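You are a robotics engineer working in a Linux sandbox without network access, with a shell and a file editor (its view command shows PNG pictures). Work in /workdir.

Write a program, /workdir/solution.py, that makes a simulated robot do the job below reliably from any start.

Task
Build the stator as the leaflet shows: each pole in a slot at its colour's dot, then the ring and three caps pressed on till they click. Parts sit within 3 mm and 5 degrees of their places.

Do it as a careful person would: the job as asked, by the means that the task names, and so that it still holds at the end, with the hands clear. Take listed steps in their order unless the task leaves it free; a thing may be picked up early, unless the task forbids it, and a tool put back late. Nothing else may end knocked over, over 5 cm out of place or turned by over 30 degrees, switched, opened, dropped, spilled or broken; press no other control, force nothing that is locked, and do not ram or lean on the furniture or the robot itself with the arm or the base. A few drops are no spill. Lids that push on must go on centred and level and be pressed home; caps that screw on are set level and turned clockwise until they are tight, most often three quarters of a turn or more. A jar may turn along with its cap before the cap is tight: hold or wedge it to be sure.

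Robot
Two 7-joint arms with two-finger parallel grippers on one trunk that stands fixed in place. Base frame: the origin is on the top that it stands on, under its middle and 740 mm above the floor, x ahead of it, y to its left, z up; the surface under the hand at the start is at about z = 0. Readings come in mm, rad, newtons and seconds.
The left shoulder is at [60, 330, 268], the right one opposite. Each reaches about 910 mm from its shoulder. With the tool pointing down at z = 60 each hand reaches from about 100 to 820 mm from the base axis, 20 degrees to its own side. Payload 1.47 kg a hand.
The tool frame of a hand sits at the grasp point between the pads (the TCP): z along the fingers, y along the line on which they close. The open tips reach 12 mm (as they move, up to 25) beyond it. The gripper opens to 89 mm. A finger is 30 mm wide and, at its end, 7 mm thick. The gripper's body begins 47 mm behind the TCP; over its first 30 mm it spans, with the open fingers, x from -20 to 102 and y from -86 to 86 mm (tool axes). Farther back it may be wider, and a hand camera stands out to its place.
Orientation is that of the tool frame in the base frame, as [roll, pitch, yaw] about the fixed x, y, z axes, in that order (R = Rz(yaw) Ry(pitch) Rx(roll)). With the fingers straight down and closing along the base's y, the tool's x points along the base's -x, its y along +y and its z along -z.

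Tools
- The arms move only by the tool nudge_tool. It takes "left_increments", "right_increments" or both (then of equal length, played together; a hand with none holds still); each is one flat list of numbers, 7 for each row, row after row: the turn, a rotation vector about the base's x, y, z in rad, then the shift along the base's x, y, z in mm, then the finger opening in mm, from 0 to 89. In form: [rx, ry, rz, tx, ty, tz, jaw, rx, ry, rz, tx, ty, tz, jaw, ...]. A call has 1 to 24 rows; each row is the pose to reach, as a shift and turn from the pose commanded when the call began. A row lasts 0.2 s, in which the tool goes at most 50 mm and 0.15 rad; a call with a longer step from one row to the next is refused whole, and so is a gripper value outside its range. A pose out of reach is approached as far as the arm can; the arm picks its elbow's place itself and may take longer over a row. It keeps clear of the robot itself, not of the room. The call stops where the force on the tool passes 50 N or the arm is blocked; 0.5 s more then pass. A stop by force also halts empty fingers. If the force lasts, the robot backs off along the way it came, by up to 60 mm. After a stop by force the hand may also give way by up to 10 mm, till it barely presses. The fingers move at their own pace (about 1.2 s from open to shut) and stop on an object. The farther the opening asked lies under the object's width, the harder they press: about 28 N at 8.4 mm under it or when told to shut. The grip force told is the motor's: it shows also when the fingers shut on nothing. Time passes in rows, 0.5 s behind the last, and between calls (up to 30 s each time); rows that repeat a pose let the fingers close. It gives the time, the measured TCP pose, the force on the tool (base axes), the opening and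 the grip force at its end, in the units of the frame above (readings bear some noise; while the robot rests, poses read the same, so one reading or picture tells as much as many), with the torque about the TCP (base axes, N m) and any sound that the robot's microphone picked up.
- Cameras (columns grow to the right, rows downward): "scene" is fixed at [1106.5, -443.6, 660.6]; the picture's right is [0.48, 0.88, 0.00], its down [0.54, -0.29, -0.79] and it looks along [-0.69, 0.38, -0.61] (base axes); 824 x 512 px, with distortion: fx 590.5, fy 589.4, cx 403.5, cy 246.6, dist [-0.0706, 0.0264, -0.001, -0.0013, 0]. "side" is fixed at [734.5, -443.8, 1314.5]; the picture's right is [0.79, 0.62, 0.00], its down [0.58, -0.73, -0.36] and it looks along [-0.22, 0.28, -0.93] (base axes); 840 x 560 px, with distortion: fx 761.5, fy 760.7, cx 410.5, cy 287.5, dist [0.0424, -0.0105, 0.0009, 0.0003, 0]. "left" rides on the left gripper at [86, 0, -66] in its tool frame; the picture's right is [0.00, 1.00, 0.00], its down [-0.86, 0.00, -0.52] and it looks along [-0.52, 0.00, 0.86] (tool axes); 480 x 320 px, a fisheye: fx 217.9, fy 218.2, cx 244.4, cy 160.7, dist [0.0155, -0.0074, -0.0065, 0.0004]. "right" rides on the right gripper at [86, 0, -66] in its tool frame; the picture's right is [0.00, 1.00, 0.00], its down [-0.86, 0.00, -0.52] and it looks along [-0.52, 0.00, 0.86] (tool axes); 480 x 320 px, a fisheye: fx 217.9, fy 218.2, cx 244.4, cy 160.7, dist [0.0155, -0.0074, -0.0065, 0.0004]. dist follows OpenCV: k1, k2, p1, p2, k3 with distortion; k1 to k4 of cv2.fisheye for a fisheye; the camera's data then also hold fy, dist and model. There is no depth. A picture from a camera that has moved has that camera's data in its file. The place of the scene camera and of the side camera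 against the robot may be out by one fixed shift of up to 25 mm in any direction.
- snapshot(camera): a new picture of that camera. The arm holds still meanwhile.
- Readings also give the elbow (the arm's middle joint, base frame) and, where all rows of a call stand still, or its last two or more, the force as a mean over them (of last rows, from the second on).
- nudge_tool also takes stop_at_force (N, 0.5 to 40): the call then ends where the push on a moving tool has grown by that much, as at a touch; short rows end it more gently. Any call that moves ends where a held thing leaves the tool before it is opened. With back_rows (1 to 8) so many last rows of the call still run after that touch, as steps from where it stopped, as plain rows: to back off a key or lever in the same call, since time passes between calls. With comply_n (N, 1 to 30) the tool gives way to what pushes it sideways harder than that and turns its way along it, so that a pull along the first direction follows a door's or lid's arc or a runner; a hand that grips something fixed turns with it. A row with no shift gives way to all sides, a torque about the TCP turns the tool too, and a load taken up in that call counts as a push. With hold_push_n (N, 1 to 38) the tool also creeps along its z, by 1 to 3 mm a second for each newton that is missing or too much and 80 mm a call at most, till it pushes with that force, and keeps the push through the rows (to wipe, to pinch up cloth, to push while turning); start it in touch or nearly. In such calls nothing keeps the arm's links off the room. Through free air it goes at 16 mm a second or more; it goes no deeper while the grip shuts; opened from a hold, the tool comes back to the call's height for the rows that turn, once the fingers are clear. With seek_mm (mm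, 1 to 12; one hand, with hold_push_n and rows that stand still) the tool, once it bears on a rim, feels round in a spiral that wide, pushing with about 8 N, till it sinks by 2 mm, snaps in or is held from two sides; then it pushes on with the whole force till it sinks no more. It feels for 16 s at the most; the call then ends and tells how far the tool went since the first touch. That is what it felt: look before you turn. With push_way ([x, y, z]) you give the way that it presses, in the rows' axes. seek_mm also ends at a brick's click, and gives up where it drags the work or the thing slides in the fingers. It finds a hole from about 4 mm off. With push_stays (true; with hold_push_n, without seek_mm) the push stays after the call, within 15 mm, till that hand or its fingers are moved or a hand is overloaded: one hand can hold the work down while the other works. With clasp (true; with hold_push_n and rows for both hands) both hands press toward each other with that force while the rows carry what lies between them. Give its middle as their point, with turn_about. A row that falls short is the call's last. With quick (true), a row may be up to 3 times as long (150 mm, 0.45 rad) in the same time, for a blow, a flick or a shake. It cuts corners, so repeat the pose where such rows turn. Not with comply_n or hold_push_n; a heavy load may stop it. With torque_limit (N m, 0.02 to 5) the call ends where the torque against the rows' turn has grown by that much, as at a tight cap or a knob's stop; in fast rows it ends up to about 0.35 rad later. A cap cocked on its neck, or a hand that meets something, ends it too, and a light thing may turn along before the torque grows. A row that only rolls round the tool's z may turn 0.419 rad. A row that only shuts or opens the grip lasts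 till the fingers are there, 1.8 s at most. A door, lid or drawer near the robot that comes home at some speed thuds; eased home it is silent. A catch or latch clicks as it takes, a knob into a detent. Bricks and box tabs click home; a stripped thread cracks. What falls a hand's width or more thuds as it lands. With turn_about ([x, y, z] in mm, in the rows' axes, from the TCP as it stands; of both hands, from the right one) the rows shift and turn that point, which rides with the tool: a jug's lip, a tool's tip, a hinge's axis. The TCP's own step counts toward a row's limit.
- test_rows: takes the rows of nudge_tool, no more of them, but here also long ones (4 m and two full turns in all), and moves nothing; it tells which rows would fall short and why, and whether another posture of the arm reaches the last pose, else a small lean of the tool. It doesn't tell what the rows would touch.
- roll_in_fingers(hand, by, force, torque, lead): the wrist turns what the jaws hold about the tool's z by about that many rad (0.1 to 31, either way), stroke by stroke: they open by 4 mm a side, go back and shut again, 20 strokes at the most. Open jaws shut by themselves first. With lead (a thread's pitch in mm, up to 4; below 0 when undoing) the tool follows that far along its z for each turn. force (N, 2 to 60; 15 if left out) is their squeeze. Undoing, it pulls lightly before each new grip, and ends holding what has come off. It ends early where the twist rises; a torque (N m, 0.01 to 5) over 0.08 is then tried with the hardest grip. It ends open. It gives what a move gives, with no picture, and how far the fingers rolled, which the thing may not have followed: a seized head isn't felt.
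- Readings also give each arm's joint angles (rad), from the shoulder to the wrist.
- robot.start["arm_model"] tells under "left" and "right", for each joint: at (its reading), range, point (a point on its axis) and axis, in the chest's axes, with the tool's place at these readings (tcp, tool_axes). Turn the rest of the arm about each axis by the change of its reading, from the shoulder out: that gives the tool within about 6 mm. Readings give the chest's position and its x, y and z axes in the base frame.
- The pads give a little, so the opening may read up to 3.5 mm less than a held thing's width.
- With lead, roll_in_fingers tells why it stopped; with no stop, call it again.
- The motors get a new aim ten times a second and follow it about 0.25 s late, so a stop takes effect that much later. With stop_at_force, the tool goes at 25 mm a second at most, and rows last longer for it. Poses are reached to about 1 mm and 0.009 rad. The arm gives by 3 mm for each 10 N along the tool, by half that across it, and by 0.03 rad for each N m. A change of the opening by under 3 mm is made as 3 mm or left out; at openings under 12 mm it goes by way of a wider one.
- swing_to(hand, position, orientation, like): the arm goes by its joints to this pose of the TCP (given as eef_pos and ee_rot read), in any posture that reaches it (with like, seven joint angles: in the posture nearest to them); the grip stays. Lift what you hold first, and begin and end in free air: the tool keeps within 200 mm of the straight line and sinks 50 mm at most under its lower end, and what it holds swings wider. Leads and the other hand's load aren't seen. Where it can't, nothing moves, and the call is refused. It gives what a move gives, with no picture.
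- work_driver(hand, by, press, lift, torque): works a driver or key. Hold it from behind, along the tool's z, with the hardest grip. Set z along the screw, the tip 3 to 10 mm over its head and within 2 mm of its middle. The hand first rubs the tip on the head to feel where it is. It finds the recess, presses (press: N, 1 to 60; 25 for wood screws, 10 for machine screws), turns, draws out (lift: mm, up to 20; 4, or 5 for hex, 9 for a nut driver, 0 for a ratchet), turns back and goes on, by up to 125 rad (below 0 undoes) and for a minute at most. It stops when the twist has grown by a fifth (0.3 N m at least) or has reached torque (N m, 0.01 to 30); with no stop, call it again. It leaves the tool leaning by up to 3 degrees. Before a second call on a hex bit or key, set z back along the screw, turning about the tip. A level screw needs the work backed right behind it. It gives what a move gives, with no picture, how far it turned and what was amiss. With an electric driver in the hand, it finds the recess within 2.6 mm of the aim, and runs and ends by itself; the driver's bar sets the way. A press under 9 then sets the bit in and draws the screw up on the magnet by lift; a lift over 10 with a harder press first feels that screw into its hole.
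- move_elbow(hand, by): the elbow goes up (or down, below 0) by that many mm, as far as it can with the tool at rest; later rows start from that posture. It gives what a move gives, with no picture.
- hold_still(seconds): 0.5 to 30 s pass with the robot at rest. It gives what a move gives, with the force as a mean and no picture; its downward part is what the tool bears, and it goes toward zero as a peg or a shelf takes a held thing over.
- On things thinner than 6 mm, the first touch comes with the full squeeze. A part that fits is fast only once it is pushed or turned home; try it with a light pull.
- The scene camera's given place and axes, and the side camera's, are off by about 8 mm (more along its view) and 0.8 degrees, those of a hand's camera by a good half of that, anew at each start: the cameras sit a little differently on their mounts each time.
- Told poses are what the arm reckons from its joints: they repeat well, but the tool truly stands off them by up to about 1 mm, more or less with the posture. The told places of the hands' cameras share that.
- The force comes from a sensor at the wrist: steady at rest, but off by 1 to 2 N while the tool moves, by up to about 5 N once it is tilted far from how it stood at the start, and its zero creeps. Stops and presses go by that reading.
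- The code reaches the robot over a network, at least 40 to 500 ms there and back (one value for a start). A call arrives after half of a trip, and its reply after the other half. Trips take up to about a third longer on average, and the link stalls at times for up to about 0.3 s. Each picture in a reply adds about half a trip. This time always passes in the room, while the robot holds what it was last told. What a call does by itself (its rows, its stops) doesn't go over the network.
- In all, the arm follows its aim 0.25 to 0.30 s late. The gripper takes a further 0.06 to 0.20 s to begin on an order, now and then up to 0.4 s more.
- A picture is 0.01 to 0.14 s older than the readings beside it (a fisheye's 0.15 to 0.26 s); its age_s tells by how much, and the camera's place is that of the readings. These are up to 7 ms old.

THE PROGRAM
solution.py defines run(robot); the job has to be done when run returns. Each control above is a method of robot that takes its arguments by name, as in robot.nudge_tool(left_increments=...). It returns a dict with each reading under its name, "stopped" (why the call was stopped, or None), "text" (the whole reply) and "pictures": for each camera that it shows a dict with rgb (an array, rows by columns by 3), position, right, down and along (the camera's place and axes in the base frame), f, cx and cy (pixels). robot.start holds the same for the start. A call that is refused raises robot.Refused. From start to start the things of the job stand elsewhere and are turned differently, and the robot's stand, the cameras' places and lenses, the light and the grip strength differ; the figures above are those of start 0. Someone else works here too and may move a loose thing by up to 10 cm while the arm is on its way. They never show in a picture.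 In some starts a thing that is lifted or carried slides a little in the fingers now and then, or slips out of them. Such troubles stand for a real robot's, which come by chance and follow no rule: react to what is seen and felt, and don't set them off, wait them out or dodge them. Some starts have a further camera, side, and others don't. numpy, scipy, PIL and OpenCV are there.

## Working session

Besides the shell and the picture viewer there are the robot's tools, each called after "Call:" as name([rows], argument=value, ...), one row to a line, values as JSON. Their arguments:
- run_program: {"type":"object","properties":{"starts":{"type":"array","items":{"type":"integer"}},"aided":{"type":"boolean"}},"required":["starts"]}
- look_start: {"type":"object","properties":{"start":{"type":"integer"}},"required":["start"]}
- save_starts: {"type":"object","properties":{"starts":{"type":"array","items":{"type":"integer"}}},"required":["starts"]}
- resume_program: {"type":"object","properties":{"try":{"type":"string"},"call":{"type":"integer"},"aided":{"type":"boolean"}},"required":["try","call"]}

Start 0 reads:
clock: 0.0
left_eef_pos: [375.9, 108.8, 352.3]
left_ee_rot: [3.142, 0.0, 3.14]
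left_contact_force: [0.0, 0.0, 0.0]
left_torque: [0.0, 0.0, 0.0]
left_width: 88.7
left_finger_force: 0.1
left_joint angles: [1.054, -0.339, -0.363, 2.0, -0.119, 1.459, -2.419]
left_elbow: [50.9, 383.2, 560.8]
right_eef_pos: [337.1, -199.8, 344.8]
right_ee_rot: [-3.14, 0.002, 3.142]
right_contact_force: [0.0, 0.0, 0.0]
right_torque: [0.0, 0.0, 0.0]
right_width: 88.7
right_finger_force: 0.1
right_joint angles: [1.082, -0.667, -0.438, 2.224, -0.267, 1.539, -2.402]
right_elbow: [12.1, -467.9, 528.1]
chest position: [0.1, -0.1, 268.0]
chest axes: [[1.0, -0.0002, 0.0], [0.0002, 1.0, 0.0], [0.0, 0.0, 1.0]]
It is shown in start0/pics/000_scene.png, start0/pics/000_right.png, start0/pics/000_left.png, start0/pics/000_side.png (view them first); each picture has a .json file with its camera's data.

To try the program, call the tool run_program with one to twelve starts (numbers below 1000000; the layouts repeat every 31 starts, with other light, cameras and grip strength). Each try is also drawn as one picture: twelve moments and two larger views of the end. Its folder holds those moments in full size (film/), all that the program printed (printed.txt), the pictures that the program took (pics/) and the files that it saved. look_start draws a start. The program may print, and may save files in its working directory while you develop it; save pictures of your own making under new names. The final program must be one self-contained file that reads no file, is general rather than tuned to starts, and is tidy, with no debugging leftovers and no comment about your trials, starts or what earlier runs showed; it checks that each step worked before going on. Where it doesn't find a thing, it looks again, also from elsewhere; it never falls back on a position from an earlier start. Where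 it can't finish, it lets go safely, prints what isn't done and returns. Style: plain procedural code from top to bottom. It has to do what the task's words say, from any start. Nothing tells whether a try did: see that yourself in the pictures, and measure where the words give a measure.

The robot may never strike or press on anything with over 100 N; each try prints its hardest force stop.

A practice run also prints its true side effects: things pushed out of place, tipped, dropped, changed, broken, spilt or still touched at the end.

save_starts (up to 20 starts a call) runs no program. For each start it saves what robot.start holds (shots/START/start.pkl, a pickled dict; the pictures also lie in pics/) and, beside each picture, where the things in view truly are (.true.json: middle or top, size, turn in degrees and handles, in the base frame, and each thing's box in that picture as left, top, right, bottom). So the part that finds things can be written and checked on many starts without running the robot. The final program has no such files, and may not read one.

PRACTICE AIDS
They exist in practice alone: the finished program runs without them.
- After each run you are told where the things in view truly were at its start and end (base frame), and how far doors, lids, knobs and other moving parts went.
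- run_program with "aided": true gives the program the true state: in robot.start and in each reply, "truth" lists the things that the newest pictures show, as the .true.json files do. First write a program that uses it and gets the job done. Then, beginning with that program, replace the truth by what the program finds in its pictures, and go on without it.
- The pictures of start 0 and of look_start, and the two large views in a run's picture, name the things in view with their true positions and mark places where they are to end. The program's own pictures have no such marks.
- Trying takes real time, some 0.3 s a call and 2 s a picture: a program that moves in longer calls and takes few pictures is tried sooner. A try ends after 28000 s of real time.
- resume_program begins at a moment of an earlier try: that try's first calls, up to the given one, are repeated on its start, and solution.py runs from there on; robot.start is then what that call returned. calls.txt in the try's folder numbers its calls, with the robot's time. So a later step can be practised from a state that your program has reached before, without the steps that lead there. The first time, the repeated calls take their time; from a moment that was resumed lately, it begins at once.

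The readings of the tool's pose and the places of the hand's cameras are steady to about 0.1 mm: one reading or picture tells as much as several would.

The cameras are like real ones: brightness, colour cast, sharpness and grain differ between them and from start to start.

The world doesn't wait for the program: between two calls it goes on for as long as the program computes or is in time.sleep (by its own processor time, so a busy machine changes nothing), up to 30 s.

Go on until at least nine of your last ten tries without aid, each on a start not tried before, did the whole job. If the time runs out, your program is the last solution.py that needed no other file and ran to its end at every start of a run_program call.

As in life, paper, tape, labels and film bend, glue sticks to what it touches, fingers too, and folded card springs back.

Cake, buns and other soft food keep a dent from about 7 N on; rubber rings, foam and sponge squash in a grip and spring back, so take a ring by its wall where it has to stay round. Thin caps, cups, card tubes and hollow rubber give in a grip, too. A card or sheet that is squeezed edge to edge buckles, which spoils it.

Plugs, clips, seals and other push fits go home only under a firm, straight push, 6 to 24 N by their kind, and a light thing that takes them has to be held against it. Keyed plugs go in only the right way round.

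```bash
cd /workdir; ls -laR . | head -50; for f in start0/pics/*.json; do echo $f; cat $f; echo; done; nproc; python3 -V
```

```text
.:
total 16
drwxr-xr-x  4 agent agent 4096 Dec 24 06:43 .
drwxr-xr-x 22 root  root  4096 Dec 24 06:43 ..
drwxr-xr-x  2 agent agent 4096 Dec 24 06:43 pics
drwxr-xr-x  3 agent agent 4096 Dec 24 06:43 start0

./pics:
total 8
drwxr-xr-x 2 agent agent 4096 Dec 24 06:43 .
drwxr-xr-x 4 agent agent 4096 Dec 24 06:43 ..

./start0:
total 12
drwxr-xr-x 3 agent agent 4096 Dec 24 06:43 .
drwxr-xr-x 4 agent agent 4096 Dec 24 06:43 ..
drwxr-xr-x 2 agent agent 4096 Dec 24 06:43 pics

./start0/pics:
total 1584
drwxr-xr-x 2 agent agent   4096 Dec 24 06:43 .
drwxr-xr-x 3 agent agent   4096 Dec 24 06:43 ..
-rw-r--r-- 1 agent agent    268 Jan  1  1970 000_left.json
-rw-r--r-- 1 agent agent 201509 Jan  1  1970 000_left.png
-rw-r--r-- 1 agent agent    271 Jan  1  1970 000_right.json
-rw-r--r-- 1 agent agent 199627 Jan  1  1970 000_right.png
-rw-r--r-- 1 agent agent    275 Jan  1  1970 000_scene.json
-rw-r--r-- 1 agent agent 513868 Jan  1  1970 000_scene.png
-rw-r--r-- 1 agent agent    273 Jan  1  1970 000_side.json
-rw-r--r-- 1 agent agent 674711 Jan  1  1970 000_side.png
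start0/pics/000_left.json
{"position": [290.0, 109.1, 418.3], "right": [0.0015, 1.0, 0.0003], "down": [0.855, -0.0015, 0.5186], "along": [0.5186, -0.0004, -0.855], "f": 217.9, "cx": 244.4, "cy": 160.7, "fy": 218.2, "dist": [0.0155, -0.0074, -0.0065, 0.0004], "model": "fisheye", "age_s": 0.191}
start0/pics/000_right.json
{"position": [250.3, -199.7, 410.6], "right": [0.0005, 1.0, -0.0011], "down": [0.8545, 0.0001, 0.5195], "along": [0.5195, -0.0013, -0.8545], "f": 217.9, "cx": 244.4, "cy": 160.7, "fy": 218.2, "dist": [0.0155, -0.0074, -0.0065, 0.0004], "model": "fisheye", "age_s": 0.193}
start0/pics/000_scene.json
{"position": [1106.5, -443.6, 660.6], "right": [0.4798, 0.8774, 0.0], "down": [0.5363, -0.2933, -0.7914], "along": [-0.6944, 0.3797, -0.6113], "f": 590.5, "cx": 403.5, "cy": 246.6, "fy": 589.4, "dist": [-0.0706, 0.0264, -0.001, -0.0013, 0], "model": "radial", "age_s": 0.043}
start0/pics/000_side.json
{"position": [734.5, -443.8, 1314.5], "right": [0.7859, 0.6184, 0.0], "down": [0.5768, -0.733, -0.3607], "along": [-0.2231, 0.2835, -0.9327], "f": 761.5, "cx": 410.5, "cy": 287.5, "fy": 760.7, "dist": [0.0424, -0.0105, 0.0009, 0.0003, 0], "model": "radial", "age_s": 0.047}
2
Python 3.13.15
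```

View /workdir/start0/pics/000_scene.png

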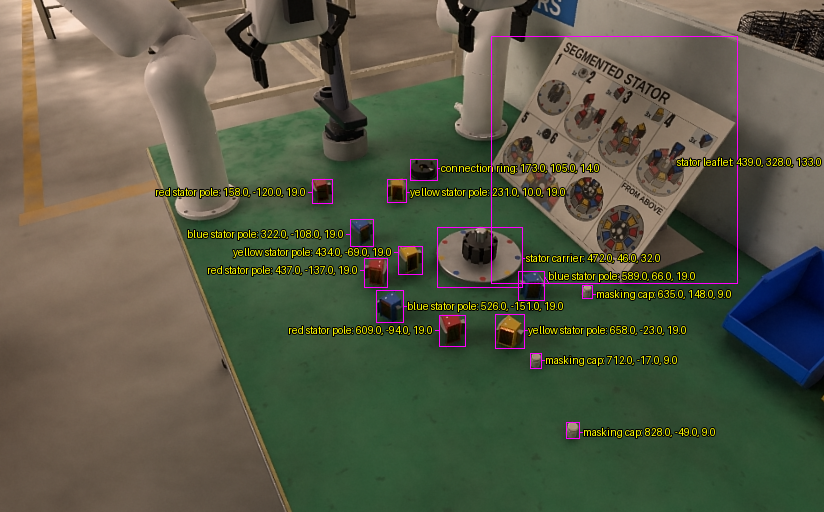

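View /workdir/start0/pics/000_side.png

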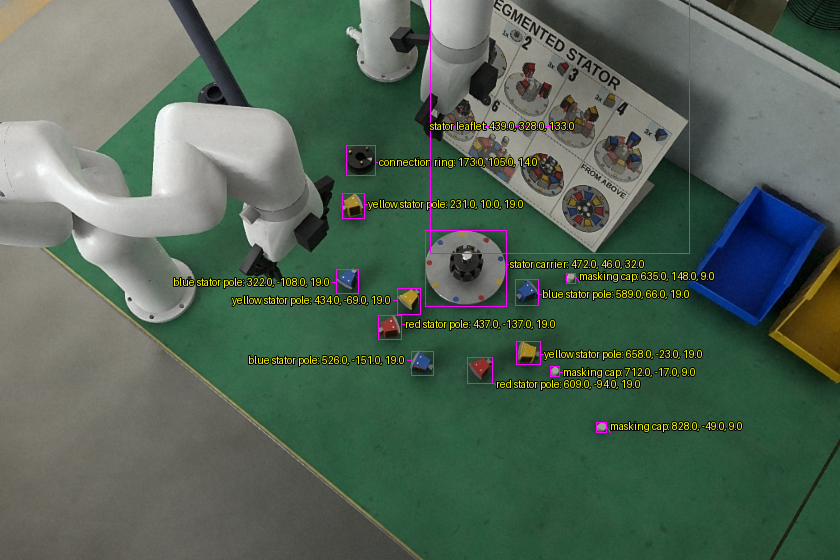

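View /workdir/start0/pics/000_left.png

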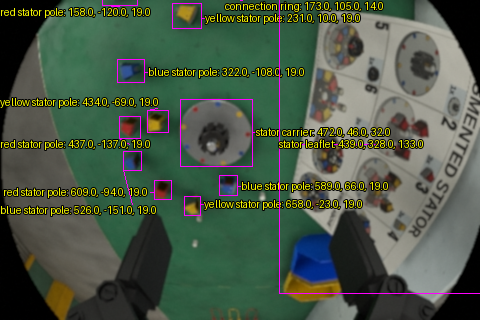

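View /workdir/start0/pics/000_right.png

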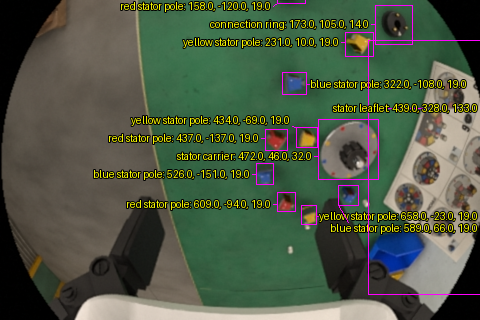

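Call:
save_starts(starts=[0,1,2,3,4,5,6,7,8,9,10,11,12,13,14,15])

```text
shots/0: start.pkl, pics/000_scene.true.json, pics/000_right.true.json, pics/000_left.true.json, pics/000_side.true.json
shots/1: start.pkl, pics/000_scene.true.json, pics/000_right.true.json, pics/000_left.true.json, pics/000_side.true.json
shots/2: start.pkl, pics/000_scene.true.json, pics/000_right.true.json, pics/000_left.true.json, pics/000_side.true.json
shots/3: start.pkl, pics/000_scene.true.json, pics/000_right.true.json, pics/000_left.true.json, pics/000_side.true.json
shots/4: start.pkl, pics/000_scene.true.json, pics/000_right.true.json, pics/000_left.true.json, pics/000_side.true.json
shots/5: start.pkl, pics/000_scene.true.json, pics/000_right.true.json, pics/000_left.true.json, pics/000_side.true.json
shots/6: start.pkl, pics/000_scene.true.json, pics/000_right.true.json, pics/000_left.true.json, pics/000_side.true.json
shots/7: start.pkl, pics/000_scene.true.json, pics/000_right.true.json, pics/000_left.true.json, pics/000_side.true.json
shots/8: start.pkl, pics/000_scene.true.json, pics/000_right.true.json, pics/000_left.true.json, pics/000_side.true.json
shots/9: start.pkl, pics/000_scene.true.json, pics/000_right.true.json, pics/000_left.true.json, pics/000_side.true.json
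shots/10: start.pkl, pics/000_scene.true.json, pics/000_right.true.json, pics/000_left.true.json, pics/000_side.true.json
shots/11: start.pkl, pics/000_scene.true.json, pics/000_right.true.json, pics/000_left.true.json, pics/000_side.true.json
shots/12: start.pkl, pics/000_scene.true.json, pics/000_right.true.json, pics/000_left.true.json, pics/000_side.true.json
shots/13: start.pkl, pics/000_scene.true.json, pics/000_right.true.json, pics/000_left.true.json, pics/000_side.true.json
shots/14: start.pkl, pics/000_scene.true.json, pics/000_right.true.json, pics/000_left.true.json, pics/000_side.true.json
shots/15: start.pkl, pics/000_scene.true.json, pics/000_right.true.json, pics/000_left.true.json, pics/000_side.true.json
```

```bash
cd /workdir; ls shots/0 shots/0/pics; cat shots/0/pics/000_scene.true.json; echo; python3 -c "
import pickle
s=pickle.load(open('shots/0/start.pkl','rb'))
for k,v in s.items():
    if k=='pictures':
        for c,p in v.items(): print(c,{a:(b if a!='rgb' else b.shape) for a,b in p.items()})
    else: print(k,repr(v))
"
```

```text
shots/0:
pics
start.pkl

shots/0/pics:
000_left.json
000_left.png
000_left.true.json
000_right.json
000_right.png
000_right.true.json
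000_scene.json
000_scene.png
000_scene.true.json
000_side.json
000_side.png
000_side.true.json
{"time_s": 0.0, "things": [{"name": "stator carrier", "centre": [472.0, 46.0, 32.0], "size": [148.0, 148.0, 64.0], "yaw": -179.0, "tilt": 0, "foot_top_z": [0.0, 64.0], "box": [437, 227, 522, 287]}, {"name": "red stator pole", "centre": [437.0, -137.0, 19.0], "size": [37.0, 35.0, 38.0], "yaw": 58.0, "tilt": 0, "foot_top_z": [0.0, 38.0], "box": [364, 258, 387, 287]}, {"name": "yellow stator pole", "centre": [658.0, -23.0, 19.0], "size": [37.0, 35.0, 38.0], "yaw": -155.0, "tilt": 0, "foot_top_z": [0.0, 38.0], "box": [495, 314, 524, 348]}, {"name": "blue stator pole", "centre": [322.0, -108.0, 19.0], "size": [37.0, 35.0, 38.0], "yaw": -86.0, "tilt": 0, "foot_top_z": [0.0, 38.0], "box": [350, 219, 373, 246]}, {"name": "red stator pole", "centre": [609.0, -94.0, 19.0], "size": [37.0, 35.0, 38.0], "yaw": -106.0, "tilt": 0, "foot_top_z": [0.0, 38.0], "box": [439, 315, 465, 346]}, {"name": "yellow stator pole", "centre": [231.0, 10.0, 19.0], "size": [37.0, 35.0, 38.0], "yaw": 66.0, "tilt": 0, "foot_top_z": [0.0, 38.0], "box": [387, 179, 406, 202]}, {"name": "blue stator pole", "centre": [526.0, -151.0, 19.0], "size": [37.0, 35.0, 38.0], "yaw": -168.0, "tilt": 0, "foot_top_z": [0.0, 38.0], "box": [376, 290, 403, 322]}, {"name": "red stator pole", "centre": [158.0, -120.0, 19.0], "size": [37.0, 35.0, 38.0], "yaw": -99.0, "tilt": 0, "foot_top_z": [0.0, 38.0], "box": [312, 179, 332, 203]}, {"name": "yellow stator pole", "centre": [434.0, -69.0, 19.0], "size": [37.0, 35.0, 38.0], "yaw": -98.0, "tilt": 0, "foot_top_z": [0.0, 38.0], "box": [398, 246, 422, 274]}, {"name": "blue stator pole", "centre": [589.0, 66.0, 19.0], "size": [37.0, 35.0, 38.0], "yaw": 73.0, "tilt": 0, "foot_top_z": [0.0, 38.0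], "box": [518, 271, 544, 300]}, {"name": "connection ring", "centre": [173.0, 105.0, 14.0], "size": [59.0, 59.0, 28.0], "yaw": 111.0, "tilt": 0, "foot_top_z": [0.0, 28.0], "box": [410, 159, 437, 180]}, {"name": "masking cap", "centre": [712.0, -17.0, 9.0], "size": [13.0, 13.0, 18.0], "yaw": -56.0, "tilt": 0, "foot_top_z": [0.0, 18.0], "box": [530, 353, 541, 368]}, {"name": "masking cap", "centre": [828.0, -49.0, 9.0], "size": [13.0, 13.0, 18.0], "yaw": 131.0, "tilt": 0, "foot_top_z": [0.0, 18.0], "box": [566, 422, 579, 438]}, {"name": "masking cap", "centre": [635.0, 148.0, 9.0], "size": [13.0, 13.0, 18.0], "yaw": 7.0, "tilt": 0, "foot_top_z": [0.0, 18.0], "box": [582, 285, 592, 298]}, {"name": "stator leaflet", "centre": [439.0, 328.0, 133.0], "size": [420.0, 193.0, 265.0], "yaw": -4.0, "tilt": 0, "foot_top_z": [0.0, 265.0], "box": [491, 36, 737, 283]}]}
stopped None
text 'clock: 0.0\nleft_eef_pos: [375.9, 108.8, 352.3]\nleft_ee_rot: [3.142, 0.0, 3.14]\nleft_contact_force: [0.0, 0.0, 0.0]\nleft_torque: [0.0, 0.0, 0.0]\nleft_width: 88.7\nleft_finger_force: 0.1\nleft_joint angles: [1.054, -0.339, -0.363, 2.0, -0.119, 1.459, -2.419]\nleft_elbow: [50.9, 383.2, 560.8]\nright_eef_pos: [337.1, -199.8, 344.8]\nright_ee_rot: [-3.14, 0.002, 3.142]\nright_contact_force: [0.0, 0.0, 0.0]\nright_torque: [0.0, 0.0, 0.0]\nright_width: 88.7\nright_finger_force: 0.1\nright_joint angles: [1.082, -0.667, -0.438, 2.224, -0.267, 1.539, -2.402]\nright_elbow: [12.1, -467.9, 528.1]\nchest position: [0.1, -0.1, 268.0]\nchest axes: [[1.0, -0.0002, 0.0], [0.0002, 1.0, 0.0], [0.0, 0.0, 1.0]]'
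clock 0.0
left_eef_pos [375.9, 108.8, 352.3]
left_ee_rot [3.142, 0.0, 3.14]
left_contact_force [0.0, 0.0, 0.0]
left_torque [0.0, 0.0, 0.0]
left_width 88.7
left_finger_force 0.1
left_joint angles [1.054, -0.339, -0.363, 2.0, -0.119, 1.459, -2.419]
left_elbow [50.9, 383.2, 560.8]
right_eef_pos [337.1, -199.8, 344.8]
right_ee_rot [-3.14, 0.002, 3.142]
right_contact_force [0.0, 0.0, 0.0]
right_torque [0.0, 0.0, 0.0]
right_width 88.7
right_finger_force 0.1
right_joint angles [1.082, -0.667, -0.438, 2.224, -0.267, 1.539, -2.402]
right_elbow [12.1, -467.9, 528.1]
chest position [0.1, -0.1, 268.0]
chest axes [[1.0, -0.0002, 0.0], [0.0002, 1.0, 0.0], [0.0, 0.0, 1.0]]
scene {'position': array([1106.5, -443.6,  660.6]), 'right': array([0.4798, 0.8774, 0.    ]), 'down': array([ 0.5363, -0.2933, -0.7914]), 'along': array([-0.6944,  0.3797, -0.6113]), 'f': 590.5, 'cx': 403.5, 'cy': 246.6, 'fy': 589.4, 'dist': array([-0.0706,  0.0264, -0.001 , -0.0013,  0.    ]), 'model': 'radial', 'age_s': 0.043, 'rgb': (512, 824, 3)}
right {'position': array([ 250.3, -199.7,  410.6]), 'right': array([ 5.0e-04,  1.0e+00, -1.1e-03]), 'down': array([8.545e-01, 1.000e-04, 5.195e-01]), 'along': array([ 0.5195, -0.0013, -0.8545]), 'f': 217.9, 'cx': 244.4, 'cy': 160.7, 'fy': 218.2, 'dist': array([ 0.0155, -0.0074, -0.0065,  0.0004]), 'model': 'fisheye', 'age_s': 0.193, 'rgb': (320, 480, 3)}
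left {'position': array([290. , 109.1, 418.3]), 'right': array([1.5e-03, 1.0e+00, 3.0e-04]), 'down': array([ 0.855 , -0.0015,  0.5186]), 'along': array([ 5.186e-01, -4.000e-04, -8.550e-01]), 'f': 217.9, 'cx': 244.4, 'cy': 160.7, 'fy': 218.2, 'dist': array([ 0.0155, -0.0074, -0.0065,  0.0004]), 'model': 'fisheye', 'age_s': 0.191, 'rgb': (320, 480, 3)}
side {'position': array([ 734.5, -443.8, 1314.5]), 'right': array([0.7859, 0.6184, 0.    ]), 'down': array([ 0.5768, -0.733 , -0.3607]), 'along': array([-0.2231,  0.2835, -0.9327]), 'f': 761.5, 'cx': 410.5, 'cy': 287.5, 'fy': 760.7, 'dist': array([ 0.0424, -0.0105,  0.0009,  0.0003,  0.    ]), 'model': 'radial', 'age_s': 0.047, 'rgb': (560, 840, 3)}
arm_model {'left': {'at': [1.05488, -0.33824, -0.36373, 2.00085, -0.11903, 1.45892, -2.41955], 'range': [[-3.05433, 3.05433], [-2.02458, 2.05949], [-3.05433, 3.05433], [-0.05236, 3.15905], [-3.05433, 3.05433], [-1.65806, 3.10669], [-3.05433, 3.05433]], 'point': [[60.0, 330.0, 0.0], [60.0, 330.0, 0.0], [12.0, 414.6, 276.4], [51.1, 383.5, 292.7], [318.7, 159.4, 331.0], [318.7, 159.4, 331.0], [375.7, 109.1, 234.1]], 'axis': [[0.0, 0.0, -1.0], [0.8699, 0.4933, 0.0], [0.1637, -0.2886, -0.9434], [0.6475, 0.7529, -0.118], [-0.7448, 0.6579, 0.1114], [0.6621, 0.7494, 0.0001], [-0.0003, 0.0002, 1.0]], 'slides': [False, False, False, False, False, False, False], 'tcp': [375.8, 109.0, 84.3], 'tool_axes': [[-1.0, 0.0015, -0.0003], [0.0015, 1.0, -0.0002], [0.0003, -0.0002, -1.0]]}, 'right': {'at': [1.0828, -0.66759, -0.43738, 2.22355, -0.26756, 1.53938, -2.40175], 'range': [[-3.05433, 3.05433], [-2.02458, 2.05949], [-3.05433, 3.05433], [-0.05236, 3.15905], [-3.05433, 3.05433], [-1.65806, 3.10669], [-3.05433, 3.05433]], 'point': [[60.0, -330.0, 0.0], [60.0, -330.0, 0.0], [-25.1, -490.2, 230.1],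 [12.1, -467.6, 259.6], [280.5, -250.4, 323.5], [280.5, -250.4, 323.5], [336.7, -199.3, 226.5]], 'axis': [[0.0, 0.0, 1.0], [-0.8832, 0.4689, 0.0], [-0.2903, -0.5468, 0.7853], [-0.6442, 0.7185, 0.2622], [0.7385, 0.6735, -0.0315], [-0.6739, 0.7388, -0.0022], [0.0013, -0.0017, -1.0]], 'slides': [False, False, False, False, False, False, False], 'tcp': [336.9, -199.6, 76.7], 'tool_axes': [[-1.0, 0.0003, -0.0013], [0.0003, 1.0, -0.0017], [0.0013, -0.0017, -1.0]]}}
```

Call:
save_starts(starts=[16,17,18,19,20,21,22,23,24,25,26,27,28,29,30])

```text
shots/16: start.pkl, pics/000_scene.true.json, pics/000_right.true.json, pics/000_left.true.json, pics/000_side.true.json
shots/17: start.pkl, pics/000_scene.true.json, pics/000_right.true.json, pics/000_left.true.json, pics/000_side.true.json
shots/18: start.pkl, pics/000_scene.true.json, pics/000_right.true.json, pics/000_left.true.json, pics/000_side.true.json
shots/19: start.pkl, pics/000_scene.true.json, pics/000_right.true.json, pics/000_left.true.json, pics/000_side.true.json
shots/20: start.pkl, pics/000_scene.true.json, pics/000_right.true.json, pics/000_left.true.json, pics/000_side.true.json
shots/21: start.pkl, pics/000_scene.true.json, pics/000_right.true.json, pics/000_left.true.json, pics/000_side.true.json
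shots/22: start.pkl, pics/000_scene.true.json, pics/000_right.true.json, pics/000_left.true.json, pics/000_side.true.json
shots/23: start.pkl, pics/000_scene.true.json, pics/000_right.true.json, pics/000_left.true.json, pics/000_side.true.json
shots/24: start.pkl, pics/000_scene.true.json, pics/000_right.true.json, pics/000_left.true.json, pics/000_side.true.json
shots/25: start.pkl, pics/000_scene.true.json, pics/000_right.true.json, pics/000_left.true.json, pics/000_side.true.json
shots/26: start.pkl, pics/000_scene.true.json, pics/000_right.true.json, pics/000_left.true.json, pics/000_side.true.json
shots/27: start.pkl, pics/000_scene.true.json, pics/000_right.true.json, pics/000_left.true.json, pics/000_side.true.json
shots/28: start.pkl, pics/000_scene.true.json, pics/000_right.true.json, pics/000_left.true.json, pics/000_side.true.json
shots/29: start.pkl, pics/000_scene.true.json, pics/000_right.true.json, pics/000_left.true.json, pics/000_side.true.json
shots/30: start.pkl, pics/000_scene.true.json, pics/000_right.true.json, pics/000_left.true.json, pics/000_side.true.json
```

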